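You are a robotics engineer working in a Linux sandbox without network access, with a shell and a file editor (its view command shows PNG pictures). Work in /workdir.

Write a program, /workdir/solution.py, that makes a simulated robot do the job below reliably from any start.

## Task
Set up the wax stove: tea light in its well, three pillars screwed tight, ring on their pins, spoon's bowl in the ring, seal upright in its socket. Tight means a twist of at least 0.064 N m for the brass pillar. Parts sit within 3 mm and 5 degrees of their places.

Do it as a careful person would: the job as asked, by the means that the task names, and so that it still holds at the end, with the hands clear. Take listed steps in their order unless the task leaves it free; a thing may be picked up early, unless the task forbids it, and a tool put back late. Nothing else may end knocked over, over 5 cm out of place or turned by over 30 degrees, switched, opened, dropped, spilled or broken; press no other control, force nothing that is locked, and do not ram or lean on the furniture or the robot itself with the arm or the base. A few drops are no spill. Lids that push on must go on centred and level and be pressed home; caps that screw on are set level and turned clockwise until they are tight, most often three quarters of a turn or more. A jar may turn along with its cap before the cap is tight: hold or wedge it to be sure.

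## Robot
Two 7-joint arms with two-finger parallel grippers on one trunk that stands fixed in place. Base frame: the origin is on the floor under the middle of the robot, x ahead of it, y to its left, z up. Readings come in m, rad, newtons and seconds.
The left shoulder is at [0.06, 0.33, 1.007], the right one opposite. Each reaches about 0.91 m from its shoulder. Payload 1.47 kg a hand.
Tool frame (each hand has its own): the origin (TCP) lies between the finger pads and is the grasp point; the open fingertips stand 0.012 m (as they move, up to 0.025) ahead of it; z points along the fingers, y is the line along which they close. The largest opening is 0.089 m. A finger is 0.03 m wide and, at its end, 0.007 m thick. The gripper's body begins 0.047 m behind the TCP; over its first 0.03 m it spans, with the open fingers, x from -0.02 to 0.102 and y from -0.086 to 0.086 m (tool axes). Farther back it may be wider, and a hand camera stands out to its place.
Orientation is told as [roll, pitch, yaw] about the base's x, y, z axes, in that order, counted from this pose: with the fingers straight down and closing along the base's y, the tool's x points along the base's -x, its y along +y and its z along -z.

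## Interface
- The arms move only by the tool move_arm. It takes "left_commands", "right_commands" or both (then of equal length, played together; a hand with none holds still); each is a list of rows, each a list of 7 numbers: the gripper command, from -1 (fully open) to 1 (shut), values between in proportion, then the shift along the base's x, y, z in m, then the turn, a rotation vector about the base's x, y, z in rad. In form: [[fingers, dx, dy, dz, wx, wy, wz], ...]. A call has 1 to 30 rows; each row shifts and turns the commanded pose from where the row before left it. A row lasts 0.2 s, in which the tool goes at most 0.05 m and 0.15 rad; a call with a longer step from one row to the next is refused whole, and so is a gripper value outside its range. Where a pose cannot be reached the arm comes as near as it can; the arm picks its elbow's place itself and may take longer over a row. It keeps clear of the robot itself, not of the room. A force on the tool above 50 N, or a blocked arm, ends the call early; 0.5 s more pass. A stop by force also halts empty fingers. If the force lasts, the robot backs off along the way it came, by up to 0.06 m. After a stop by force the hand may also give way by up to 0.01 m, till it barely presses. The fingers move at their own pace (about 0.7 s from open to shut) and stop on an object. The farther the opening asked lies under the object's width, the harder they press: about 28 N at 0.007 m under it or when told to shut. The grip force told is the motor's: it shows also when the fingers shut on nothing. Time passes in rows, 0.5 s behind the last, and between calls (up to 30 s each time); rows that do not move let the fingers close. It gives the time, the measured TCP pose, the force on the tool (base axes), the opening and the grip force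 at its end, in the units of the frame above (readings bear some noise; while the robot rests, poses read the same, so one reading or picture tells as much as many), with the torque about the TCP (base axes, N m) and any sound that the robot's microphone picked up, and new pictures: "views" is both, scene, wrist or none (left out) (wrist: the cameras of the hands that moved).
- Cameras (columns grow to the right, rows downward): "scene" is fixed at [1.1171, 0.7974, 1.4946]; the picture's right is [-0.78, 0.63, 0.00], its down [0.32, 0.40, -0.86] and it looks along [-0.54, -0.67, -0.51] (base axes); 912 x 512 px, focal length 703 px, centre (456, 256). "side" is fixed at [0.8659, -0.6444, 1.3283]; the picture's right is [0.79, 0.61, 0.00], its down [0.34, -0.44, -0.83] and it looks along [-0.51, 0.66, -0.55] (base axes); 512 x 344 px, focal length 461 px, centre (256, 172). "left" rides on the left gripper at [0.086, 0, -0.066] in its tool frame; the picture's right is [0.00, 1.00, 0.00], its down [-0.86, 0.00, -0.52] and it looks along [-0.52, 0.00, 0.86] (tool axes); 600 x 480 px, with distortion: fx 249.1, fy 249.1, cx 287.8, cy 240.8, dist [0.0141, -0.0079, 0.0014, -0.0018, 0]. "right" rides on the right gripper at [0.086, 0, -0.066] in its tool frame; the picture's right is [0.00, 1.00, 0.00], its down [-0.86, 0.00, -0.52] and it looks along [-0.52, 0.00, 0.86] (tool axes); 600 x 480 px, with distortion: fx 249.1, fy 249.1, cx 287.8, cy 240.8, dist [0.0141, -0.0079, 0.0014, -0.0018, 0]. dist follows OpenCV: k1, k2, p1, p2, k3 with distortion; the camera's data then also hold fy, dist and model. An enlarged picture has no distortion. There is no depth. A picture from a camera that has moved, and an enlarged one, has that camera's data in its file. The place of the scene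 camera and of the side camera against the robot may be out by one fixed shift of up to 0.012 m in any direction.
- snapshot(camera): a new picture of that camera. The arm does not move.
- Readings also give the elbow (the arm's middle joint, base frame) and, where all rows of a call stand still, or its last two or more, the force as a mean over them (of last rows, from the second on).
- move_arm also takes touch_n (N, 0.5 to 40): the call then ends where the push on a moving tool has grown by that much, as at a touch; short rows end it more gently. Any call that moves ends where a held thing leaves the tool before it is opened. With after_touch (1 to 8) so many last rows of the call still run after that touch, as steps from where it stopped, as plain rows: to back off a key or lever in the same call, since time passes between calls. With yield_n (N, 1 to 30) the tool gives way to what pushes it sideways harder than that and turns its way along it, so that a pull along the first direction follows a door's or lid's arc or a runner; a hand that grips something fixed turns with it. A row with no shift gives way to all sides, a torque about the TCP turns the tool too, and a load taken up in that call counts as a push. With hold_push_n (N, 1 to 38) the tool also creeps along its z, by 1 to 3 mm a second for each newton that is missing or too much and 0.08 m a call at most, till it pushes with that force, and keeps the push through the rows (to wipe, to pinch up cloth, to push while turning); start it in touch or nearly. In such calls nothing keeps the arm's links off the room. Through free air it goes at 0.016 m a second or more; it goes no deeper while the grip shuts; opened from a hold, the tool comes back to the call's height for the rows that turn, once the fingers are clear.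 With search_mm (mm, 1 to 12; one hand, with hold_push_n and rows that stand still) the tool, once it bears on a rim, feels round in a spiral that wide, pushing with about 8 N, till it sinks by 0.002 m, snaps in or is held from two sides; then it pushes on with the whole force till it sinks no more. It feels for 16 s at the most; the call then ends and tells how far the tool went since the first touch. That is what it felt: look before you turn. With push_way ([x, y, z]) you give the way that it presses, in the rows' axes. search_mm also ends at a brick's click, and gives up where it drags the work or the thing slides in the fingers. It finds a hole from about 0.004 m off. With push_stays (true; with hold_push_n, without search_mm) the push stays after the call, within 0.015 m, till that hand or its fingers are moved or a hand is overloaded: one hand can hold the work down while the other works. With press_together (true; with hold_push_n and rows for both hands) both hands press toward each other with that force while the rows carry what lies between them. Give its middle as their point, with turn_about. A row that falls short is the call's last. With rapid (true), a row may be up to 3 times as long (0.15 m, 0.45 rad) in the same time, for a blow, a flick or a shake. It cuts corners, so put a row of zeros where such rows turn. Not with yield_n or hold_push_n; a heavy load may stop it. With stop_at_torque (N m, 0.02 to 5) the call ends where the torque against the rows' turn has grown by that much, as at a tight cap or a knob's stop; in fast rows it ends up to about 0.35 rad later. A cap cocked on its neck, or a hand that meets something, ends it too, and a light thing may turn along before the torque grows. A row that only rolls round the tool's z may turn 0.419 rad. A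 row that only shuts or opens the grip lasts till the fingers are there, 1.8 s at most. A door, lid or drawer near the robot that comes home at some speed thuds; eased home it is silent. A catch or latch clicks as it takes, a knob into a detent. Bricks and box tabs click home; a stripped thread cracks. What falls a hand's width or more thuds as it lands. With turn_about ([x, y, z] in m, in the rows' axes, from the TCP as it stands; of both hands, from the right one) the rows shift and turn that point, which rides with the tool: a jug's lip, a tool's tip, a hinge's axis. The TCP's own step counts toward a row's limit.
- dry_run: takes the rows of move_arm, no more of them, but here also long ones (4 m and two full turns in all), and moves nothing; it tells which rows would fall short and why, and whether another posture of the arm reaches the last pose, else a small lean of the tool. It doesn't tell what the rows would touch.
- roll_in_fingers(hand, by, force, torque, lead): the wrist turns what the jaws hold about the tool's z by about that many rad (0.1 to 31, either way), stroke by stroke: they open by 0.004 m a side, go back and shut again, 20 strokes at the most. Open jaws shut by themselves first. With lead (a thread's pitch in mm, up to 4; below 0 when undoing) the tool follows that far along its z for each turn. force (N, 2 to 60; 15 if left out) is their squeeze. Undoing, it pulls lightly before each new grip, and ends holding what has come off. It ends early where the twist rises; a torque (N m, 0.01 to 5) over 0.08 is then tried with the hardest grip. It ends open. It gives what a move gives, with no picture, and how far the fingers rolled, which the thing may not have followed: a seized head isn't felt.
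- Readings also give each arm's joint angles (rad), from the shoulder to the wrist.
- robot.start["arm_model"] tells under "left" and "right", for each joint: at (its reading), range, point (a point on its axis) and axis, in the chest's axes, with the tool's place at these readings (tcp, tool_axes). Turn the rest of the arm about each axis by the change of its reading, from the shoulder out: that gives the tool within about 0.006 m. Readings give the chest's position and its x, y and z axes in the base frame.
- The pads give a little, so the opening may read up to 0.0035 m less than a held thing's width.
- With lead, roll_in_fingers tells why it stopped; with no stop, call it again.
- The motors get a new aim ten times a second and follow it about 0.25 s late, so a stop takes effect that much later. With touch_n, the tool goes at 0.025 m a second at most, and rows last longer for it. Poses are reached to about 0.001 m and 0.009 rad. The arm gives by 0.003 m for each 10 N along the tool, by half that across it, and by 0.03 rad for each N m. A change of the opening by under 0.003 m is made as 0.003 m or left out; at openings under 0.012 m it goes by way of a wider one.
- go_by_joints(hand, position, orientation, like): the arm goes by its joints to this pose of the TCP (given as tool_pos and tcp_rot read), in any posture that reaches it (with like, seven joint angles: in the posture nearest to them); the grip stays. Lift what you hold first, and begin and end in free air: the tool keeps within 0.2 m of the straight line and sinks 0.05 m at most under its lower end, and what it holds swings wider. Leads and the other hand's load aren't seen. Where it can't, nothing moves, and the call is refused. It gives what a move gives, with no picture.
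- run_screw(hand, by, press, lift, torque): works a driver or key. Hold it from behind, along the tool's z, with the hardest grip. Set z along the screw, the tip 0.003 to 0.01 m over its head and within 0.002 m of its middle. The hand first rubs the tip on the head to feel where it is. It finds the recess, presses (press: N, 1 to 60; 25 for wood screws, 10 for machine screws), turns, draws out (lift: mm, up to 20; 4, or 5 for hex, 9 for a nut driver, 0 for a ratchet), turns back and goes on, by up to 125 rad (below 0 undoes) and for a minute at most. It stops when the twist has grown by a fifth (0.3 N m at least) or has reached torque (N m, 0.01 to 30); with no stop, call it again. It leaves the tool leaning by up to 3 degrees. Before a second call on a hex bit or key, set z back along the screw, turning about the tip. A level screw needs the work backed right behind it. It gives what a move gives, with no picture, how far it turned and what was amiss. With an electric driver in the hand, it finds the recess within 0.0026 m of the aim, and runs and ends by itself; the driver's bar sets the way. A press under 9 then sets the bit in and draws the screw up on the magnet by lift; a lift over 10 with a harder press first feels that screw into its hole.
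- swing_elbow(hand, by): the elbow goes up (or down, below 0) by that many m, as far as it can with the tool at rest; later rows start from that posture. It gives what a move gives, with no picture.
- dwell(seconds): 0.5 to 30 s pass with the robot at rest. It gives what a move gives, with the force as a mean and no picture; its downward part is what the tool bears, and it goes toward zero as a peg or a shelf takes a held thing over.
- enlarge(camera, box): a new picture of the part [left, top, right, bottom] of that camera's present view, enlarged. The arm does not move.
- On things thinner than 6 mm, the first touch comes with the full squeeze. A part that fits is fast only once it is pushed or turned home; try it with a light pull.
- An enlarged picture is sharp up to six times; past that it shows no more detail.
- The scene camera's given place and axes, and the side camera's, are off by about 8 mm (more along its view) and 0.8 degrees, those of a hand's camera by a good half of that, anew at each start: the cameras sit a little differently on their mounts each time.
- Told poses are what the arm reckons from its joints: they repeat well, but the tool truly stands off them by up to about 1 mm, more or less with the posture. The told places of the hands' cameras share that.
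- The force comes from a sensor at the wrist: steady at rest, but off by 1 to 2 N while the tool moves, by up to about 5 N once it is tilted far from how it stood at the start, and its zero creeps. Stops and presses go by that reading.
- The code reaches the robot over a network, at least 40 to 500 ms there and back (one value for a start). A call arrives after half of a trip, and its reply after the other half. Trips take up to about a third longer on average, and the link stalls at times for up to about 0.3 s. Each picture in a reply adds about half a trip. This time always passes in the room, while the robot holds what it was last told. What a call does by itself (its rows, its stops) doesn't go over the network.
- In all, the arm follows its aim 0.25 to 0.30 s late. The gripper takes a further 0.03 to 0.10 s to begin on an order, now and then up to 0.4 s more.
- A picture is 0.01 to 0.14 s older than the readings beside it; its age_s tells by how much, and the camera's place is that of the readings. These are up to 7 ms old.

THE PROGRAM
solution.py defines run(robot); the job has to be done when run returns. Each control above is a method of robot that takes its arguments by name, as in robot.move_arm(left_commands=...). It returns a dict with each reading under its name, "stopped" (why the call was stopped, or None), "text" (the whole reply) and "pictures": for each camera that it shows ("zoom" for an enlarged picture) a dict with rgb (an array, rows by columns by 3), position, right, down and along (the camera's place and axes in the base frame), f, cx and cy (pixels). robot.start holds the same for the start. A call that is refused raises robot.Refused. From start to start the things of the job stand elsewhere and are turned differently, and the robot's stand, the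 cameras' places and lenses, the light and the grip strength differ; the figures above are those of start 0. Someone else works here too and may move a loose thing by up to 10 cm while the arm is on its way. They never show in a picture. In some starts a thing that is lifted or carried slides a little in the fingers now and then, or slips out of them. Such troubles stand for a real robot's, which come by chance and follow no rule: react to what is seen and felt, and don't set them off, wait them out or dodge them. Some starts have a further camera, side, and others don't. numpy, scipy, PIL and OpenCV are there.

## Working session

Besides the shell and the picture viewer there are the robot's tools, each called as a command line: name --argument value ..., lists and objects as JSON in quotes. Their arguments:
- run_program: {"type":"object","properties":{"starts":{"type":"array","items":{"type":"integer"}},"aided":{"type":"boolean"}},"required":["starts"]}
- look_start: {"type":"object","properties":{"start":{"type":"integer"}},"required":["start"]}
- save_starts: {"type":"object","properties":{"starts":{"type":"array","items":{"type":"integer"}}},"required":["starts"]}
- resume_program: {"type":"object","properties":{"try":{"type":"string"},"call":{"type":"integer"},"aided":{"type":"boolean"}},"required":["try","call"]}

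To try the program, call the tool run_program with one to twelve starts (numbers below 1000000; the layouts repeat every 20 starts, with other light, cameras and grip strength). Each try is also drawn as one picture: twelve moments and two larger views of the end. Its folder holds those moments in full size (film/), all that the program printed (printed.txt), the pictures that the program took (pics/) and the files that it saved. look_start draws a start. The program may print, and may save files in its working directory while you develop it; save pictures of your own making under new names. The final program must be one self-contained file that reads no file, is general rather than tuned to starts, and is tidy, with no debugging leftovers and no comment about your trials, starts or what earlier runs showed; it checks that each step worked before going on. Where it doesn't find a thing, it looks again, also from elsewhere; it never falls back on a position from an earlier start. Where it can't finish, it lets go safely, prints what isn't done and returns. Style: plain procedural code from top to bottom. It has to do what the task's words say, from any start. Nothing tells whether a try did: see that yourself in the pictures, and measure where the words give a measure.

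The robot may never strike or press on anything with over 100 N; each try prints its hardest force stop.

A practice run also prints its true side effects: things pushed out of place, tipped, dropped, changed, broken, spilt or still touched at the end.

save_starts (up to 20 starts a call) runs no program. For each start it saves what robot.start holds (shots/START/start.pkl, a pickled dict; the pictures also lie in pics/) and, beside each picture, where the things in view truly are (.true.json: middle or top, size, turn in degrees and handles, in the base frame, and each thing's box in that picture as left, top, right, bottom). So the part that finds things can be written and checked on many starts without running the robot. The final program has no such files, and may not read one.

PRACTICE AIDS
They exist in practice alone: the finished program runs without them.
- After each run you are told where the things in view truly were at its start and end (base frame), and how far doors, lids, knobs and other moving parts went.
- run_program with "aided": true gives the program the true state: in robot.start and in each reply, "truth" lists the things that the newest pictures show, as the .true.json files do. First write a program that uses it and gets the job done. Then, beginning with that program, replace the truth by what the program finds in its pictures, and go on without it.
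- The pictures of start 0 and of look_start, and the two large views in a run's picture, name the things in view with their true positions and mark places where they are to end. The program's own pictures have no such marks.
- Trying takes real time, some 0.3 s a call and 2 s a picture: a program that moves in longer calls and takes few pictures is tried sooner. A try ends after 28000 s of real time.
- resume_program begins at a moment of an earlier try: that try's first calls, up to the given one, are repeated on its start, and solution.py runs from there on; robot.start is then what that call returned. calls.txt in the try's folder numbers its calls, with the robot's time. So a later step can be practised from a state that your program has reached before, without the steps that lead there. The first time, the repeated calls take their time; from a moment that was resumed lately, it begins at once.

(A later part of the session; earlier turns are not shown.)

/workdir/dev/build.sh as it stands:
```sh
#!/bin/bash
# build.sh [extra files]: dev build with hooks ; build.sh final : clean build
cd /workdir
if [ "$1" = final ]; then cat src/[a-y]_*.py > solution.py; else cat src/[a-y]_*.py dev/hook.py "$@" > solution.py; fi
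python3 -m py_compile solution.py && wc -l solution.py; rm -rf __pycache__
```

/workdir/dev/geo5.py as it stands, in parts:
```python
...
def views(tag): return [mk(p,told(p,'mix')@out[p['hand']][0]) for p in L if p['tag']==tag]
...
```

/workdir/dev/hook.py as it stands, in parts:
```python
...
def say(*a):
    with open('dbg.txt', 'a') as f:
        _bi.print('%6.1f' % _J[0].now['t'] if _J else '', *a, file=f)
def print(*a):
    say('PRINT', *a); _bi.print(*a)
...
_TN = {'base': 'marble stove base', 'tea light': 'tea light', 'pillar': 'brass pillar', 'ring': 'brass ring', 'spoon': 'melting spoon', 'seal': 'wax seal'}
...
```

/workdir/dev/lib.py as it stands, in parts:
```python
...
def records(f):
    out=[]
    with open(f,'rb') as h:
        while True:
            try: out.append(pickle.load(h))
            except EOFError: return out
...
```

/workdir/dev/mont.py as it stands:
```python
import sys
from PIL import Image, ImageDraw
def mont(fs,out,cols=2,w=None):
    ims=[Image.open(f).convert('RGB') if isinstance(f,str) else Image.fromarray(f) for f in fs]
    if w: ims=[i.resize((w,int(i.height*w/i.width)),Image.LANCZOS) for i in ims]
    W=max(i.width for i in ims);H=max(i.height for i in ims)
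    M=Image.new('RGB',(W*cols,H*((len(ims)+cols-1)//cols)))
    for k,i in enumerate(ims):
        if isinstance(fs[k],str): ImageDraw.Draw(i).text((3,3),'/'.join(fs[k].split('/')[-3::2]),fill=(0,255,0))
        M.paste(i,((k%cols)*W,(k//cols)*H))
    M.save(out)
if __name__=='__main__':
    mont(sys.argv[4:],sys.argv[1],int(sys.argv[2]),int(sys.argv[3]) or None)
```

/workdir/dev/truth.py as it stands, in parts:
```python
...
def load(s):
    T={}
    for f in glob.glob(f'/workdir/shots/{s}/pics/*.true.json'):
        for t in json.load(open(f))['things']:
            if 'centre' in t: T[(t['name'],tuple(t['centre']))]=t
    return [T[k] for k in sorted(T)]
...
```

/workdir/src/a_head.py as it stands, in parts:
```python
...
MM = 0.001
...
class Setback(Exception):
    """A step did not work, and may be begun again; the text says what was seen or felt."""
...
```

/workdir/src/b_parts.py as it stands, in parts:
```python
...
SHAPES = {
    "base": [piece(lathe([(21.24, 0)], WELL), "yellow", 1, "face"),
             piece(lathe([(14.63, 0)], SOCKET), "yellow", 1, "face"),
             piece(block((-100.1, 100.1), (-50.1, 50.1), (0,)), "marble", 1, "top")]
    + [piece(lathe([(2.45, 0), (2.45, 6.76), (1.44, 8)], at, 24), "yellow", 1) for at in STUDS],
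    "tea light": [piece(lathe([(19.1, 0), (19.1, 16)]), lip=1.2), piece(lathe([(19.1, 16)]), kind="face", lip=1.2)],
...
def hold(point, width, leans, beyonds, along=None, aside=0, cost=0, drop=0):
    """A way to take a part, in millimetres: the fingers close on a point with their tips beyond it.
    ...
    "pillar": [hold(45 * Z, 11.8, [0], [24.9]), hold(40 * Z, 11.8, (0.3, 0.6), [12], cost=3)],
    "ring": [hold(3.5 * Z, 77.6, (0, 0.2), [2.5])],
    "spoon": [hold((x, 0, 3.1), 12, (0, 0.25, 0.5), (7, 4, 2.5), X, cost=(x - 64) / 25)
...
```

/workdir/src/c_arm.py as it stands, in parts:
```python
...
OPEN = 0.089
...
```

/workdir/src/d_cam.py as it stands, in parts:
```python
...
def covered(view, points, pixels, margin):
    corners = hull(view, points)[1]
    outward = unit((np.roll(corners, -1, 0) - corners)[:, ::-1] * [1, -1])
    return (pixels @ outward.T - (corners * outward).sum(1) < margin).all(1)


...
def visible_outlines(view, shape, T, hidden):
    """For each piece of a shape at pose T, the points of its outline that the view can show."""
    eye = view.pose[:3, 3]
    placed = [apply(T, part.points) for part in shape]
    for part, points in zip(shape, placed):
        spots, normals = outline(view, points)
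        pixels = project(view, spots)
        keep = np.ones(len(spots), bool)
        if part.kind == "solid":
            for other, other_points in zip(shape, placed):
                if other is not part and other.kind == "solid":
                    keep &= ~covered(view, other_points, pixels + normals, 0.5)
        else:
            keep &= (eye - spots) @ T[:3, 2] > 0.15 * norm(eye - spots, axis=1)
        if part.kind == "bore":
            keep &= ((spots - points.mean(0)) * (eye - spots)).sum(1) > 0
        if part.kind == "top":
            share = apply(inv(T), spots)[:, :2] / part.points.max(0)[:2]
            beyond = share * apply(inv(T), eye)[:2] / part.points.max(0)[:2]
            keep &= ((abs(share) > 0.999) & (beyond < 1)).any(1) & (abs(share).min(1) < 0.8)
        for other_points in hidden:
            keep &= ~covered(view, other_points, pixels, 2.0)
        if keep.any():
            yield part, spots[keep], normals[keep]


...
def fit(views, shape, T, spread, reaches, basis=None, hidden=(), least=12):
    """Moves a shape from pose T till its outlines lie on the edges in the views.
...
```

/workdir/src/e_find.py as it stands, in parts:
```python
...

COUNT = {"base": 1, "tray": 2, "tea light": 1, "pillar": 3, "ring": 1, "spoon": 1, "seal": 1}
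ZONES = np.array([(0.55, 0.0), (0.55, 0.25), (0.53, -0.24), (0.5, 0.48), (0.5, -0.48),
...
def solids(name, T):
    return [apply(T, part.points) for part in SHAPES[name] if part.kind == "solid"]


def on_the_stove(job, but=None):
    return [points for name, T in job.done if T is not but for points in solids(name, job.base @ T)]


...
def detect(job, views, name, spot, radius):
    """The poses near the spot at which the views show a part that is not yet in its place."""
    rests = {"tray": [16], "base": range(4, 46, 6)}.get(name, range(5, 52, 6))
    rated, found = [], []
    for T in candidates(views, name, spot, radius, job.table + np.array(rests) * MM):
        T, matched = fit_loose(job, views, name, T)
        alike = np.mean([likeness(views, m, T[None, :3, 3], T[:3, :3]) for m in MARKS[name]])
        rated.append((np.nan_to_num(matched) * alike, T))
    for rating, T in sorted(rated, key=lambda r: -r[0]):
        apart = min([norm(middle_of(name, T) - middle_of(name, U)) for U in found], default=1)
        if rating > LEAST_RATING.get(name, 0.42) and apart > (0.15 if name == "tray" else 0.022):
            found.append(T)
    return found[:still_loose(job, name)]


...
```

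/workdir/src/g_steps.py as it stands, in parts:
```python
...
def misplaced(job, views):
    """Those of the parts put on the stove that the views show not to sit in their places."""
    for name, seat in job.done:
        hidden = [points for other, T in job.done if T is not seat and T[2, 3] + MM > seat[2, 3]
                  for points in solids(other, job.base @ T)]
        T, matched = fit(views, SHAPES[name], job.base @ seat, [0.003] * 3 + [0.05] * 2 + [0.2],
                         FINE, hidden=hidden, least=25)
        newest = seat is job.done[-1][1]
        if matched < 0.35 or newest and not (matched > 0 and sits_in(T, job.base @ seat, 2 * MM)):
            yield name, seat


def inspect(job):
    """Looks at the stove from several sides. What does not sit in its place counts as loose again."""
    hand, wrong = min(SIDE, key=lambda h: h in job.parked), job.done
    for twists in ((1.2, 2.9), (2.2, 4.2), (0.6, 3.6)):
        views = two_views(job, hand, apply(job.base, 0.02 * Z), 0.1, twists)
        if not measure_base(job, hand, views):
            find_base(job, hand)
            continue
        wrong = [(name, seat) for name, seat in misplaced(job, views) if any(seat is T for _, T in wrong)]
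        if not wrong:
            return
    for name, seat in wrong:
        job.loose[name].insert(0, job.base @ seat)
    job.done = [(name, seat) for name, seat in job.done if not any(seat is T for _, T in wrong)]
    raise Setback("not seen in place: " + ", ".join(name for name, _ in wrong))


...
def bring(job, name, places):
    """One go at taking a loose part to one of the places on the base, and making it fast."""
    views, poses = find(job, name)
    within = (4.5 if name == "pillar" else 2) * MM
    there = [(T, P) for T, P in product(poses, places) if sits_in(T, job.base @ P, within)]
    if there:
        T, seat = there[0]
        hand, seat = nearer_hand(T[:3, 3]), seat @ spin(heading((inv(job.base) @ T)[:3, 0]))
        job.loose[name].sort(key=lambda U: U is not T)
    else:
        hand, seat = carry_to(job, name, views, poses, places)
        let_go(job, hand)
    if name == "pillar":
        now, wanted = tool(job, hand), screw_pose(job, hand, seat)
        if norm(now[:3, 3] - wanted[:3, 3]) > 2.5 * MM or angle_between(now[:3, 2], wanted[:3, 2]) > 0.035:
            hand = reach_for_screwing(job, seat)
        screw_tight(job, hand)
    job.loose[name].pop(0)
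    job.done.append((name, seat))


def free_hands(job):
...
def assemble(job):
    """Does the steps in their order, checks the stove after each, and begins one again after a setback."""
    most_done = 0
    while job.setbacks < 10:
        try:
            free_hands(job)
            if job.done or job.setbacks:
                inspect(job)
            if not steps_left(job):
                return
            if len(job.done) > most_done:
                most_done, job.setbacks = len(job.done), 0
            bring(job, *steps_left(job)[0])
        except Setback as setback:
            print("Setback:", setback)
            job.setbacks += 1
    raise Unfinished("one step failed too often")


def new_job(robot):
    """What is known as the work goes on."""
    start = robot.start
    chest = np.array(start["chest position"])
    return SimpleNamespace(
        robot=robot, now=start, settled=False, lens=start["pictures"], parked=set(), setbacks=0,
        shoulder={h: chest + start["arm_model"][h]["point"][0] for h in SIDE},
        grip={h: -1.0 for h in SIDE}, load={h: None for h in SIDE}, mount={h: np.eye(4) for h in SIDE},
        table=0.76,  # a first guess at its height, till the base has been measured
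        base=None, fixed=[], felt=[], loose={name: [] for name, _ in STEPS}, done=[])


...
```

```bash
cd /workdir && cp -r src dev/src_v3 && python3 - <<'E'
def sub(p,a,b):
    s=open(p).read(); assert s.count(a)==1,(p,a,s.count(a)); open(p,'w').write(s.replace(a,b))
sub('src/d_cam.py',"""            keep &= ~covered(view, other_points, pixels, 2.0)
""","""            keep &= ~covered(view, other_points, pixels, 2.0) | (spots[:, 2] > other_points[:, 2].max() - 2 * MM)
""")
sub('src/e_find.py',"""    rests = {"tray": [16], "base": range(4, 46, 6)}.get(name, range(5, 52, 6))
""","""    highest = 95 if name in ("ring", "spoon") and job.done else 52
    rests = {"tray": [16], "base": range(4, 46, 6)}.get(name, range(5, highest, 6))
""")
sub('src/b_parts.py',"""    "ring": [hold(3.5 * Z, 77.6, (0, 0.2), [2.5])],""","""    "ring": [hold(3.5 * Z, 77.6, [0], [6]), hold(3.5 * Z, 77.6, (0, 0.2), [2.5], cost=6)],""")
sub('src/g_steps.py',"""        hidden = [points for other, T in job.done if T is not seat and T[2, 3] + MM > seat[2, 3]
                  for points in solids(other, job.base @ T)]
        T, matched = fit(views, SHAPES[name], job.base @ seat, [0.003] * 3 + [0.05] * 2 + [0.2],
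                         FINE, hidden=hidden, least=25)
        newest = seat is job.done[-1][1]
""","""        newest = seat is job.done[-1][1]
        if name == "pillar" and not newest:
            continue  # it is screwed fast
        T, matched = fit(views, SHAPES[name], job.base @ seat, [0.003] * 3 + [0.05] * 2 + [0.2],
                         FINE, hidden=on_the_stove(job, but=seat), least=25)
""")
sub('src/g_steps.py',"""        if not wrong:
            return
    for name, seat in wrong:""","""        if not wrong:
            job.checked = True
            return
    for name, seat in wrong:""")
sub('src/g_steps.py',"""    job.done.append((name, seat))
""","""    job.done.append((name, seat))
    job.checked = False
""")
sub('src/g_steps.py',"""    raise Setback("not seen in place: \"""","""    job.checked = True
    raise Setback("not seen in place: \"""")
sub('src/g_steps.py',"""            if job.done or job.setbacks:
                inspect(job)""","""            if not job.checked:
                inspect(job)""")
sub('src/g_steps.py',"done=[])","done=[], checked=True)")
E
grep -h "fit \(tea\|ring\|spoon\|seal\|pillar\) .*\[[0-9]*, [0-9]*\]" runs/015_start5[1-7]/dbg.txt runs/015_start6*/dbg.txt | sed 's/tea light/tea/' | awk '{for(i=1;i<=NF;i++) if($i=="q") print $3, $(i+1)}' | sort | awk '{a[$1]=a[$1]" "$2} END{for(k in a) print k, substr(a[k],1,150)}'; cat dev/res.py; cat dev/t2.py; cat dev/truth.py | head -30
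```

```text
pillar  0.85 0.86 0.86 0.87 0.87 0.88 0.88 0.88 0.88 0.88 0.88 0.88 0.88 0.90 0.90 0.90 0.90 0.90 0.90 0.91 0.91 0.91 0.91 0.91 0.91 0.91 0.92 0.92 0.92 0.92
ring  0.90 0.91 0.91 0.92 0.92 0.92 0.93 0.93 0.93 0.93 0.93 0.94 0.94 0.94 0.94 0.94 0.95 0.95 0.95 0.96 0.96 0.96 0.96 0.97 0.97 0.97 0.97 0.97 0.97 0.97
spoon  0.91 0.92 0.92 0.95 0.95 0.95 0.95 0.96 0.96 0.97 0.97 0.98 0.98 0.98 0.98 0.98 0.98 0.99 0.99 0.99 1.00 1.00
seal  0.66 0.66 0.66 0.67 0.71 0.72 0.72 0.72 0.73 0.77 0.81
tea  0.57 0.61 0.61 0.62 0.63 0.64 0.64 0.65 0.66 0.66 0.66 0.66 0.67 0.67 0.68 0.68 0.68 0.69 0.69 0.69 0.69 0.70 0.70 0.70 0.71 0.71 0.71 0.71 0.72 0.72
def new_job(robot):
    L = []
    with open('/workdir/runs/%s/states.pkl' % _RUN, 'rb') as f:
        while True:
            try: L.append(_pk.load(f))
            except EOFError: break
    st = [s for s in L if s[0] == _CALL][0]
    job = SimpleNamespace(robot=robot, now=robot.start, lens=L[0][2], **st[1]); _n[0] = _CALL
    job.settled = False; _J.append(job); settle(job)
    return job
def get_bearings(job): pass
exec(open('dev/lib.py').read())
import time
def within_reach(*a): return True
def take_turn(job,h): job.parked={OTHER[h]}
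for s in map(int,sys.argv[1:]):
    tr=truth(s); g=lambda n:[t for t in tr if t['name']==n]
    P=lambda t,z=None: frame(np.r_[t['centre'][:2],t['foot_top_z'][0] if z is None else z])@spin(np.radians(t['yaw']))
    job=SimpleNamespace(shoulder={h:np.array([.06,.33*SIDE[h],1.007]) for h in SIDE},parked={'right'},table=.759,base=P(g('marble stove base')[0],.781),fixed=[],felt=[],done=[],
      loose={'tea light':[P(t) for t in g('tea light')],'pillar':[P(t) for t in g('brass pillar')],'ring':[P(t) for t in g('brass ring')],'spoon':[P(t,t['centre'][2])@frame(axes=turn(Y*np.radians(t['tilt'])))@frame([-.0425,0,.0018]) for t in g('melting spoon')],'seal':[P(t) for t in g('wax seal')]})
    for t in g('pillar tray')+g('spoon tray'): job.fixed+=[('tray',P(t)),('tray floor',P(t))]
    for t in g('spoon tray'): job.fixed+=[('fittings',P(t))]
    line=[]
    for name,places in STEPS:
        places=list(places)
        while places:
            t0=time.time(); out=plan(job,name,job.loose[name],places)
            if out is None: line.append(name+' NONE'); places.pop(); continue
            h,gr,seat=out; a,b=gr.source@inv(gr.held),job.base@seat@inv(gr.held)
            line.append('%s %s %.0fs c%.0f l%.1f/%.1f t%.1f/%.1f'%(name[:3],h[0],time.time()-t0,gr.cost,norm(lean_and_twist(job,h,a)[0]),norm(lean_and_twist(job,h,b)[0]),lean_and_twist(job,h,a)[1],lean_and_twist(job,h,b)[1]))
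            job.loose[name]=[T for T in job.loose[name] if T is not gr.source]; job.done.append((name,seat)); places=[p for p in places if norm(p[:3,3]-seat[:3,3])>MM]
    print(s,' | '.join(line),flush=True)
import json,pickle,glob
N=['marble stove base','brass pillar','tea light','brass ring','melting spoon','wax seal','spoon tray','pillar tray']
def load(s):
    T={}
    for f in glob.glob(f'/workdir/shots/{s}/pics/*.true.json'):
        for t in json.load(open(f))['things']:
            if 'centre' in t: T[(t['name'],tuple(t['centre']))]=t
    return [T[k] for k in sorted(T)]
if __name__=='__main__':
  for n in N:
    print(n)
    for s in range(20):
        print('  ',s,*[f"{t['centre']} {t.get('yaw')} {t.get('tilt')} {t.get('foot_top_z')}" for t in load(s) if t['name']==n][:1])
  print({(t['name'],str(t)) for s in range(20) for t in load(s) if 'size' not in t})
```

```bash
cd /workdir && sed -i "s/job.settled = False; _J/job.settled = False; job.checked = True; _J/" dev/res.py && sed -i "s/line.append('%s %s %.0fs c%.0f l/line.append('%s b%.0f %s %.0fs c%.0f l/; s/%(name\[:3\],h\[0\]/%(name[:3],1e3*(fingertip(gr.width)-gr.point[2]),h[0]/" dev/t2.py && (python3 dev/t2.py 0 1 2 3 4 5 6 7 8 9 > /tmp/a.txt & python3 dev/t2.py 10 11 12 13 14 15 16 17 18 19 > /tmp/b.txt; wait; cat /tmp/a.txt /tmp/b.txt | awk -F'|' '{print $1,"|",$5,"|",$6,"|",$7}')
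cat > dev/drop.py <<'E'

# ---- DEV: injected drops
_rng = [None]; _dropped = {}; _armed = [None]
_call1, _carry = call, carry_over
def carry_over(job, hand, seat):
    if _rng[0] is None: _rng[0] = np.random.default_rng(int(abs(job.base[0, 3] * 1e7)) % 100000)
    name = job.load[hand].name; key = (name, len(job.done))
    if key not in _dropped:
        _dropped[key] = 1
        if _rng[0].random() < _P.get(name, 0): _armed[0] = _rng[0].random()
    try: return _carry(job, hand, seat)
    finally: _armed[0] = None
def call(job, control, **k):
    h = 'left' if 'left_commands' in k else 'right'
    if _armed[0] is not None and control == 'move_arm' and job.load[h]:
        rows = k[h + '_commands']; up = abs(rows[0][3]) > 2 * np.hypot(*rows[0][1:3])
        u = _armed[0] / 0.2 if up else (_armed[0] - 0.2) / 0.8
        if u < 1:
            _armed[0] = None; i = int(max(u, 0) * len(rows)); g = job.load[h]
            op = float(np.clip(1 - 2 * (g.width + 0.006) / OPEN, -1, 1))
            rows = [list(r) for r in rows[:i + 3]]
            for r in rows[i:]: r[0] = op
            say('DROP', g.name, 'up' if up else 'travel', '%.2f' % u)
            k[h + '_commands'] = rows; _call1(job, control, **k)
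            r = _call1(job, control, **{h + '_commands': [[1.0, 0, 0, 0, 0, 0, 0]]})
            return r
    return _call1(job, control, **k)
_find1 = find
def find(job, name):
    out = _find1(job, name)
    say('FOUND', name, [(t['centre'], t.get('tilt')) for t in (_last[0].get('truth') or []) if t['name'] == _TN[name] and 'centre' in t])
    return out
E
echo "_P = {'tea light': .7, 'pillar': .4, 'ring': .8, 'spoon': .9, 'seal': 1}" > /tmp/p.py; dev/build.sh dev/drop.py /tmp/p.py; python3 - <<'E'
import pickle
exec(open('/workdir/dev/lib.py').read())
r=records('/workdir/runs/015_start58/views.pkl')
print(type(r[-1]['truth']), [t for t in r[40]['truth'] if 'pillar'==t['name'][-6:]][:1])
E
```

```text
0 tea b5 l 1s c1 l0.0/0.0 t1.8/2.5  |  rin b6 r 0s c4 l0.0/0.0 t0.5/3.1  |  spo b7 r 0s c2 l0.0/0.0 t1.5/1.3  |  sea b14 r 0s c0 l0.0/0.0 t3.1/3.0
1 tea b5 l 1s c0 l0.0/0.0 t3.3/3.4  |  rin b6 r 0s c2 l0.0/0.0 t1.7/3.4  |  spo b7 r 0s c1 l0.2/0.0 t3.9/4.4  |  sea b14 r 0s c0 l0.0/0.0 t3.1/3.1
2 tea b2 l 1s c4 l0.0/0.0 t3.2/2.3  |  rin b6 l 0s c4 l0.0/0.0 t3.8/3.4  |  spo b4 l 0s c8 l0.0/0.1 t2.4/3.7  |  sea b14 r 0s c0 l0.0/0.0 t3.2/3.3
3 tea b5 l 1s c1 l0.0/0.0 t3.1/3.3  |  rin b6 l 0s c4 l0.0/0.0 t3.6/2.2  |  spo b7 l 0s c0 l0.0/0.1 t4.0/0.9  |  sea b14 r 0s c0 l0.0/0.0 t3.1/3.2
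4 tea b5 l 1s c1 l0.0/0.0 t2.8/2.4  |  rin b6 r 0s c4 l0.0/0.0 t3.5/3.8  |  spo b4 r 0s c8 l0.0/0.1 t5.4/2.3  |  sea b14 r 0s c0 l0.0/0.0 t3.1/3.0
5 tea b5 l 1s c0 l0.0/0.0 t3.4/3.9  |  rin b6 l 0s c2 l0.0/0.0 t2.5/3.4  |  spo b2 r 0s c4 l0.5/0.2 t1.5/4.0  |  sea b14 r 0s c0 l0.0/0.0 t3.1/3.2
6 tea b5 l 1s c1 l0.0/0.0 t3.2/4.0  |  rin b6 l 0s c4 l0.0/0.0 t4.0/2.9  |  spoon NONE  |  sea b14 l 0s c0 l0.0/0.0 t3.3/3.2
7 tea b2 l 0s c3 l0.0/0.0 t3.9/2.2  |  rin b6 r 0s c3 l0.0/0.0 t1.9/2.5  |  spo b2 r 0s c4 l0.0/0.3 t5.0/1.5  |  sea b14 r 0s c0 l0.0/0.0 t3.0/3.1
8 tea b2 l 1s c3 l0.0/0.0 t0.5/3.1  |  rin b6 l 0s c4 l0.0/0.0 t3.9/4.1  |  spo b7 r 0s c3 l0.0/0.2 t2.6/1.8  |  sea b14 r 0s c0 l0.0/0.0 t3.0/3.3
9 tea b5 l 4s c1 l0.0/0.0 t3.5/2.6  |  rin b6 l 0s c4 l0.0/0.0 t1.0/2.6  |  spo b7 l 0s c0 l0.0/0.0 t5.7/2.1  |  sea b14 r 0s c0 l0.0/0.0 t3.2/3.0
10 tea b5 l 1s c1 l0.0/0.0 t3.2/3.5  |  rin b6 l 0s c4 l0.0/0.0 t3.8/2.5  |  spo b7 l 0s c0 l0.0/0.0 t5.6/1.2  |  sea b14 r 0s c0 l0.0/0.0 t3.0/3.2
11 tea b5 l 1s c0 l0.0/0.0 t2.6/4.0  |  rin b6 r 0s c3 l0.0/0.0 t1.8/2.9  |  spo b2 r 0s c7 l0.0/0.1 t3.0/1.2  |  sea b14 r 0s c0 l0.0/0.0 t3.1/3.4
12 tea b5 l 1s c1 l0.0/0.0 t3.7/2.9  |  rin b6 l 1s c4 l0.0/0.0 t1.0/3.0  |  spo b7 r 1s c1 l0.0/0.0 t0.9/5.0  |  sea b14 r 1s c0 l0.0/0.0 t3.1/3.3
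13 tea b5 l 2s c0 l0.0/0.0 t0.6/3.7  |  rin b6 r 0s c4 l0.0/0.0 t3.1/2.6  |  spo b7 r 0s c2 l0.2/0.1 t4.3/0.5  |  sea b14 r 0s c0 l0.0/0.0 t3.1/3.1
14 tea b5 l 1s c1 l0.0/0.0 t3.6/3.8  |  rin b6 r 1s c3 l0.0/0.0 t2.0/3.1  |  spo b4 r 1s c23 l0.0/0.2 t1.6/4.0  |  sea b14 r 1s c0 l0.0/0.0 t3.1/3.3
15 tea b5 l 2s c1 l0.0/0.0 t3.3/2.3  |  rin b6 l 1s c6 l0.0/0.0 t4.3/3.8  |  spo b7 l 1s c1 l0.0/0.0 t5.5/5.6  |  sea b14 r 1s c0 l0.0/0.0 t3.2/3.2
16 tea b5 l 2s c1 l0.0/0.0 t3.1/3.6  |  rin b6 l 1s c4 l0.0/0.0 t3.7/2.6  |  spo b7 l 1s c0 l0.0/0.0 t5.4/1.2  |  sea b14 l 1s c0 l0.0/0.0 t2.9/3.1
17 tea b5 l 2s c1 l0.0/0.0 t3.4/3.5  |  rin b6 l 0s c4 l0.0/0.0 t4.1/2.5  |  spo b2 l 0s c17 l0.0/0.5 t5.0/2.9  |  sea b14 r 0s c0 l0.0/0.0 t3.0/3.1
18 tea b5 l 1s c1 l0.0/0.0 t1.5/2.8  |  rin b6 r 0s c3 l0.0/0.0 t1.7/2.2  |  spo b4 r 0s c20 l0.0/0.2 t1.3/3.2  |  sea b14 r 0s c0 l0.0/0.0 t3.3/3.2
19 tea b5 l 1s c1 l0.0/0.0 t3.1/4.0  |  rin b6 r 0s c3 l0.0/0.0 t1.8/2.8  |  spo b2 r 0s c6 l0.0/0.3 t4.7/1.5  |  sea b14 r 1s c0 l0.3/0.3 t3.0/3.1
1470 solution.py
<class 'list'> [{'name': 'brass pillar', 'centre': [0.509, -0.108, 0.826], 'size': [0.012, 0.012, 0.056], 'yaw': 142.0, 'tilt': 0, 'foot_top_z': [0.798, 0.855]}]
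```

run_program --starts '[100,101,102,103,104,105,106,107]' --aided true

```text
start 100: the program ran to its end; ended at 1265 s after 542 calls; force stops 0; side effects: none; picture: runs/016_start100/film.png
truly, at the start (base frame, m): marble stove base middle [0.606, -0.042, 0.776], turned 142.0 degrees; tea light middle [0.587, 0.295, 0.767], turned -77.0 degrees; brass ring middle [0.537, -0.264, 0.783], turned -82.0 degrees; melting spoon middle [0.465, -0.301, 0.784], turned -82.0 degrees; wax seal middle [0.578, -0.333, 0.809], turned 131.0 degrees; brass pillar middle [0.564, 0.24, 0.796], turned -93.0 degrees; brass pillar middle [0.56, 0.185, 0.796], turned -93.0 degrees; brass pillar middle [0.557, 0.13, 0.796], turned -93.0 degrees; spoon tray middle [0.514, -0.307, 0.772], turned -82.0 degrees; pillar tray middle [0.525, 0.187, 0.767], turned -93.0 degrees; brush cap middle [0.7, -0.357, 0.768], turned 10.0 degrees
truly, at the end (base frame, m): marble stove base middle [0.605, -0.042, 0.776], turned 142.0 degrees; tea light middle [0.638, -0.068, 0.786], turned -62.0 degrees; brass ring middle [0.638, -0.068, 0.837], turned 142.0 degrees; melting spoon middle [0.661, -0.103, 0.839], turned -57.0 degrees; wax seal middle [0.521, -0.275, 0.78], turned 102.0 degrees; brass pillar middle [0.667, -0.072, 0.812], turned -144.0 degrees; brass pillar middle [0.62, -0.091, 0.811], turned -158.0 degrees; brass pillar middle [0.627, -0.041, 0.812], turned -41.0 degrees; spoon tray middle [0.513, -0.307, 0.772], turned -82.0 degrees; chipboard gift tag middle [0.71, 0.585, 0.761], turned -82.0 degrees; pillar tray middle [0.525, 0.187, 0.767], turned -93.0 degrees
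truly, parts that move: heat tool switch slides from 0 (shut) to 12 (open) mm: 0 at the start, 0 to 0 on the way, 0 at the end
Setback: the pillar left the fingers
Setback: no way was found to take the pillar
Setback: the ring left the fingers
Setback: the spoon left the fingers
Setback: the seal left the fingers
Stopped: the seal is nowhere to be seen. Not done: seal

start 101: the program ran to its end; ended at 1167 s after 626 calls; force stops 0; side effects: none; picture: runs/016_start101/film.png
truly, at the start (base frame, m): marble stove base middle [0.627, -0.05, 0.774], turned -47.0 degrees; tea light middle [0.541, 0.19, 0.768], turned 151.0 degrees; brass ring middle [0.669, -0.272, 0.783], turned -90.0 degrees; melting spoon middle [0.536, -0.35, 0.776], turned 136.0 degrees; wax seal middle [0.649, -0.358, 0.809], turned 141.0 degrees; brass pillar middle [0.694, 0.232, 0.796], turned -95.0 degrees; brass pillar middle [0.689, 0.177, 0.796], turned -95.0 degrees; brass pillar middle [0.685, 0.122, 0.796], turned -95.0 degrees; spoon tray middle [0.642, -0.312, 0.772], turned -90.0 degrees; brush cap middle [0.8, -0.357, 0.768], turned 10.0 degrees
truly, at the end (base frame, m): marble stove base middle [0.626, -0.049, 0.774], turned -47.0 degrees; tea light middle [0.597, -0.018, 0.784], turned 134.0 degrees; brass ring middle [0.597, -0.018, 0.835], turned -47.0 degrees; melting spoon middle [0.575, 0.018, 0.837], turned 123.0 degrees; wax seal middle [0.596, -0.354, 0.784], turned 106.0 degrees; brass pillar middle [0.619, 0.002, 0.81], turned 38.0 degrees; brass pillar middle [0.57, -0.01, 0.81], turned -49.0 degrees; brass pillar middle [0.604, -0.047, 0.81], turned -49.0 degrees
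Setback: the tea light left the fingers
Setback: the pillar left the fingers
Setback: the ring left the fingers
Setback: the ring left the fingers
Setback: the spoon left the fingers
Setback: the seal left the fingers
Setback: the seal left the fingers
Stopped: the seal is nowhere to be seen. Not done: seal

start 102: the program ran to its end; ended at 1087 s after 460 calls; force stops 0; side effects: none; picture: runs/016_start102/film.png
truly, at the start (base frame, m): marble stove base middle [0.46, 0.138, 0.774], turned 12.0 degrees; tea light middle [0.447, 0.309, 0.775], turned 156.0 degrees; brass ring middle [0.533, -0.048, 0.783], turned -93.0 degrees; melting spoon middle [0.425, -0.079, 0.783], turned 85.0 degrees; wax seal middle [0.562, -0.229, 0.801], turned 176.0 degrees; brass pillar middle [0.533, 0.41, 0.796], turned -104.0 degrees; brass pillar middle [0.52, 0.357, 0.796], turned -104.0 degrees; brass pillar middle [0.506, 0.303, 0.796], turned -104.0 degrees; spoon tray middle [0.502, -0.087, 0.772], turned -93.0 degrees; pillar tray middle [0.486, 0.365, 0.767], turned -104.0 degrees; brush cap middle [0.65, -0.207, 0.768], turned 10.0 degrees; mixing saucer middle [0.675, -0.34, 0.768], turned -90.0 degrees; water brush middle [0.712, 0.022, 0.769], turned -89.0 degrees
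truly, at the end (base frame, m): marble stove base middle [0.459, 0.138, 0.774], turned 12.0 degrees; tea light middle [0.418, 0.129, 0.784], turned 110.0 degrees; brass ring middle [0.418, 0.13, 0.835], turned 12.0 degrees; melting spoon middle [0.403, -0.069, 0.774], turned 85.0 degrees; wax seal middle [0.562, -0.229, 0.801], turned 176.0 degrees; brass pillar middle [0.445, 0.12, 0.81], turned 164.0 degrees; brass pillar middle [0.412, 0.157, 0.81], turned 166.0 degrees; brass pillar middle [0.396, 0.11, 0.81], turned -123.0 degrees; pillar tray middle [0.486, 0.365, 0.767], turned -104.0 degrees; pencil tin lid middle [0.725, 0.565, 0.763], turned -86.0 degrees; chipboard gift tag middle [0.66, 0.735, 0.761], turned -82.0 degrees
truly, parts that move: heat tool switch slides from 0 (shut) to 12 (open) mm: 0 at the start, 0 to 0 on the way, 0 at the end
Setback: the ring left the fingers
Setback: the spoon left the fingers
Setback: no way was found to take the spoon
Setback: no way was found to take the spoon
Setback: the fingers did not close on the spoon alone
Stopped: the spoon is nowhere to be seen. Not done: spoon, seal

start 103: the program ran to its end; ended at 1236 s after 509 calls; force stops 0; side effects: none; picture: runs/016_start103/film.png
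truly, at the start (base frame, m): marble stove base middle [0.536, 0.13, 0.774], turned -161.0 degrees; tea light middle [0.526, 0.347, 0.775], turned 62.0 degrees; brass ring middle [0.551, -0.064, 0.783], turned -99.0 degrees; melting spoon middle [0.416, -0.151, 0.773], turned 175.0 degrees; wax seal middle [0.574, -0.239, 0.801], turned -153.0 degrees; brass pillar middle [0.555, 0.439, 0.796], turned -75.0 degrees; brass pillar middle [0.569, 0.386, 0.796], turned -75.0 degrees; brass pillar middle [0.584, 0.333, 0.796], turned -75.0 degrees; spoon tray middle [0.517, -0.099, 0.772], turned -99.0 degrees; pillar tray middle [0.536, 0.377, 0.767], turned -75.0 degrees; brush cap middle [0.7, -0.207, 0.768], turned 10.0 degrees
truly, at the end (base frame, m): marble stove base middle [0.536, 0.13, 0.774], turned -161.0 degrees; tea light middle [0.576, 0.144, 0.784], turned 51.0 degrees; brass ring middle [0.551, -0.064, 0.783], turned -99.0 degrees; melting spoon middle [0.416, -0.151, 0.773], turned 175.0 degrees; wax seal middle [0.574, -0.239, 0.801], turned -153.0 degrees; brass pillar middle [0.585, 0.116, 0.81], turned -116.0 degrees; brass pillar middle [0.605, 0.36, 0.774], turned 27.0 degrees; brass pillar middle [0.547, 0.149, 0.81], turned -23.0 degrees; pillar tray middle [0.536, 0.377, 0.767], turned -75.0 degrees; lemon pencil middle [0.788, 0.314, 0.769], turned -119.0 degrees; yellow pencil middle [0.795, 0.309, 0.769], turned -119.0 degrees; orange pencil middle [0.802, 0.305, 0.769], turned -119.0 degrees; scarlet pencil middle [0.809, 0.301, 0.769], turned -119.0 degrees; cherry pencil middle [0.817, 0.297, 0.769], turned -119.0 degrees; magenta pencil middle [0.824, 0.293, 0.769], turned -119.0 degrees; crimson pencil middle [0.831, 0.29, 0.769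], turned -119.0 degrees
truly, parts that move: heat tool switch slides from 0 (shut) to 12 (open) mm: 0 at the start, 0 to 0 on the way, 0 at the end
Setback: the pillar left the fingers
Setback: no way was found to take the pillar
Setback: no way was found to take the pillar
Setback: no way was found to take the pillar
Setback: no way was found to take the pillar
Setback: no way was found to take the pillar
Setback: no way was found to take the pillar
Setback: no way was found to take the pillar
Setback: no way was found to take the pillar
Setback: no way was found to take the pillar
Setback: no way was found to take the pillar
Stopped: one step failed too often. Not done: pillar, ring, spoon, seal

start 104: the program ran to its end; ended at 950 s after 489 calls; force stops 0; side effects: none; picture: runs/016_start104/film.png
truly, at the start (base frame, m): marble stove base middle [0.609, 0.052, 0.774], turned -95.0 degrees; tea light middle [0.553, 0.387, 0.775], turned 42.0 degrees; brass ring middle [0.608, -0.144, 0.783], turned -92.0 degrees; melting spoon middle [0.494, -0.11, 0.767], turned -100.0 degrees; wax seal middle [0.558, -0.287, 0.801], turned 68.0 degrees; brass pillar middle [0.627, 0.369, 0.796], turned -108.0 degrees; brass pillar middle [0.61, 0.317, 0.796], turned -108.0 degrees; brass pillar middle [0.593, 0.265, 0.796], turned -108.0 degrees; spoon tray middle [0.578, -0.183, 0.772], turned -92.0 degrees; pillar tray middle [0.577, 0.328, 0.767], turned -108.0 degrees
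truly, at the end (base frame, m): marble stove base middle [0.607, 0.052, 0.774], turned -94.0 degrees; tea light middle [0.61, 0.094, 0.784], turned -13.0 degrees; brass ring middle [0.61, 0.094, 0.835], turned -94.0 degrees; melting spoon middle [0.606, 0.136, 0.837], turned 96.0 degrees; wax seal middle [0.603, -0.006, 0.813], turned 95.0 degrees; brass pillar middle [0.639, 0.092, 0.81], turned 147.0 degrees; brass pillar middle [0.598, 0.12, 0.81], turned 109.0 degrees; brass pillar middle [0.594, 0.07, 0.81], turned -169.0 degrees; pillar tray middle [0.577, 0.328, 0.767], turned -108.0 degrees
Setback: the pillar left the fingers
Setback: no way was found to take the pillar
Setback: no way was found to take the pillar
Setback: no way was found to take the pillar
Setback: no way was found to take the pillar
Setback: no way was found to take the pillar
Setback: no way was found to take the pillar
Setback: no way was found to take the pillar
Setback: no way was found to take the pillar
Setback: the spoon left the fingers
Setback: the seal left the fingers
The wax stove is set up.

start 105: the program ran to its end; ended at 1079 s after 524 calls; force stops 0; side effects: none; picture: runs/016_start105/film.png
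truly, at the start (base frame, m): marble stove base middle [0.576, 0.025, 0.774], turned -15.0 degrees; tea light middle [0.689, 0.284, 0.768], turned 172.0 degrees; brass ring middle [0.583, -0.155, 0.783], turned -80.0 degrees; melting spoon middle [0.528, -0.331, 0.776], turned -89.0 degrees; wax seal middle [0.6, -0.344, 0.801], turned -151.0 degrees; brass pillar middle [0.599, 0.289, 0.796], turned -82.0 degrees; brass pillar middle [0.607, 0.234, 0.796], turned -82.0 degrees; brass pillar middle [0.614, 0.18, 0.796], turned -82.0 degrees; spoon tray middle [0.563, -0.199, 0.772], turned -80.0 degrees; brush cap middle [0.75, -0.307, 0.768], turned 10.0 degrees; pillar tray middle [0.572, 0.23, 0.767], turned -82.0 degrees; mixing saucer middle [0.775, -0.44, 0.768], turned -90.0 degrees
truly, at the end (base frame, m): marble stove base middle [0.575, 0.026, 0.774], turned -15.0 degrees; tea light middle [0.534, 0.037, 0.784], turned 177.0 degrees; brass ring middle [0.534, 0.037, 0.835], turned -15.0 degrees; melting spoon middle [0.493, 0.042, 0.837], turned 174.0 degrees; wax seal middle [0.544, -0.345, 0.772], turned -91.0 degrees; brass pillar middle [0.542, 0.065, 0.81], turned -118.0 degrees; brass pillar middle [0.555, 0.016, 0.81], turned -39.0 degrees; brass pillar middle [0.506, 0.029, 0.81], turned -37.0 degrees; pillar tray middle [0.571, 0.229, 0.767], turned -82.0 degrees; chipboard gift tag middle [0.76, 0.635, 0.761], turned -82.0 degrees; spoon tray middle [0.563, -0.199, 0.772], turned -80.0 degrees
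truly, parts that move: heat tool switch slides from 0 (shut) to 12 (open) mm: 0 at the start, 0 to 0 on the way, 0 at the end
Setback: the pillar left the fingers
Setback: the ring left the fingers
Setback: the spoon left the fingers
Setback: the seal left the fingers
Stopped: the seal is nowhere to be seen. Not done: seal

start 106: the program ran to its end; ended at 987 s after 509 calls; force stops 0; side effects: none; picture: runs/016_start106/film.png
truly, at the start (base frame, m): marble stove base middle [0.543, 0.142, 0.776], turned -8.0 degrees; tea light middle [0.468, 0.358, 0.775], turned 26.0 degrees; brass ring middle [0.519, -0.06, 0.783], turned -84.0 degrees; melting spoon middle [0.435, -0.182, 0.776], turned -18.0 degrees; wax seal middle [0.456, -0.104, 0.809], turned -73.0 degrees; brass pillar middle [0.503, 0.399, 0.796], turned -76.0 degrees; brass pillar middle [0.517, 0.346, 0.796], turned -76.0 degrees; brass pillar middle [0.53, 0.292, 0.796], turned -76.0 degrees; pillar tray middle [0.483, 0.337, 0.767], turned -76.0 degrees; spoon tray middle [0.495, -0.103, 0.772], turned -84.0 degrees; lemon pencil middle [0.738, 0.314, 0.769], turned -119.0 degrees; yellow pencil middle [0.745, 0.309, 0.769], turned -119.0 degrees; orange pencil middle [0.752, 0.305, 0.769], turned -119.0 degrees; scarlet pencil middle [0.759, 0.301, 0.769], turned -119.0 degrees; cherry pencil middle [0.767, 0.297, 0.769], turned -119.0 degrees; magenta pencil middle [0.774, 0.293, 0.769], turned -119.0 degrees
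truly, at the end (base frame, m): marble stove base middle [0.541, 0.143, 0.776], turned -8.0 degrees; tea light middle [0.499, 0.149, 0.785], turned 135.0 degrees; brass ring middle [0.499, 0.15, 0.836], turned -8.0 degrees; melting spoon middle [0.457, 0.148, 0.837], turned -179.0 degrees; wax seal middle [0.598, 0.135, 0.816], turned -33.0 degrees; brass pillar middle [0.503, 0.178, 0.811], turned -101.0 degrees; brass pillar middle [0.522, 0.131, 0.811], turned -98.0 degrees; brass pillar middle [0.472, 0.139, 0.81], turned 2.0 degrees; pillar tray middle [0.483, 0.337, 0.767], turned -76.0 degrees
Setback: the tea light left the fingers
Setback: the pillar left the fingers
Setback: the pillar left the fingers
Setback: the ring left the fingers
Setback: the spoon left the fingers
Setback: the seal left the fingers
The wax stove is set up.

start 107: the program ran to its end; ended at 1467 s after 768 calls; force stops 0; side effects: none; picture: runs/016_start107/film.png
truly, at the start (base frame, m): marble stove base middle [0.585, 0.052, 0.774], turned 129.0 degrees; tea light middle [0.558, 0.371, 0.775], turned 144.0 degrees; brass ring middle [0.618, -0.145, 0.783], turned -90.0 degrees; melting spoon middle [0.491, -0.21, 0.767], turned 94.0 degrees; wax seal middle [0.689, -0.193, 0.801], turned 57.0 degrees; brass pillar middle [0.612, 0.366, 0.796], turned -88.0 degrees; brass pillar middle [0.615, 0.311, 0.796], turned -88.0 degrees; brass pillar middle [0.617, 0.256, 0.796], turned -88.0 degrees; spoon tray middle [0.59, -0.185, 0.772], turned -90.0 degrees; brush cap middle [0.75, -0.257, 0.768], turned 10.0 degrees
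truly, at the end (base frame, m): marble stove base middle [0.585, 0.052, 0.774], turned 129.0 degrees; tea light middle [0.611, 0.02, 0.784], turned 76.0 degrees; brass ring middle [0.611, 0.02, 0.835], turned 128.0 degrees; melting spoon middle [0.632, -0.017, 0.837], turned -61.0 degrees; wax seal middle [0.707, -0.245, 0.773], turned 36.0 degrees; brass pillar middle [0.607, 0.048, 0.81], turned -42.0 degrees; brass pillar middle [0.638, 0.009, 0.81], turned -38.0 degrees; brass pillar middle [0.589, 0.001, 0.81], turned -39.0 degrees; pillar tray middle [0.58, 0.31, 0.767], turned -88.0 degrees
Setback: the tea light is not where it was seen
Setback: the tea light left the fingers
Setback: the pillar left the fingers
Setback: no way was found to take the pillar
Setback: the ring left the fingers
Setback: the fingers met something beside the spoon
Setback: the fingers met something beside the spoon
Setback: no way was found to take the spoon
Setback: the spoon left the fingers
Setback: the seal left the fingers
Stopped: the seal is nowhere to be seen. Not done: seal
```

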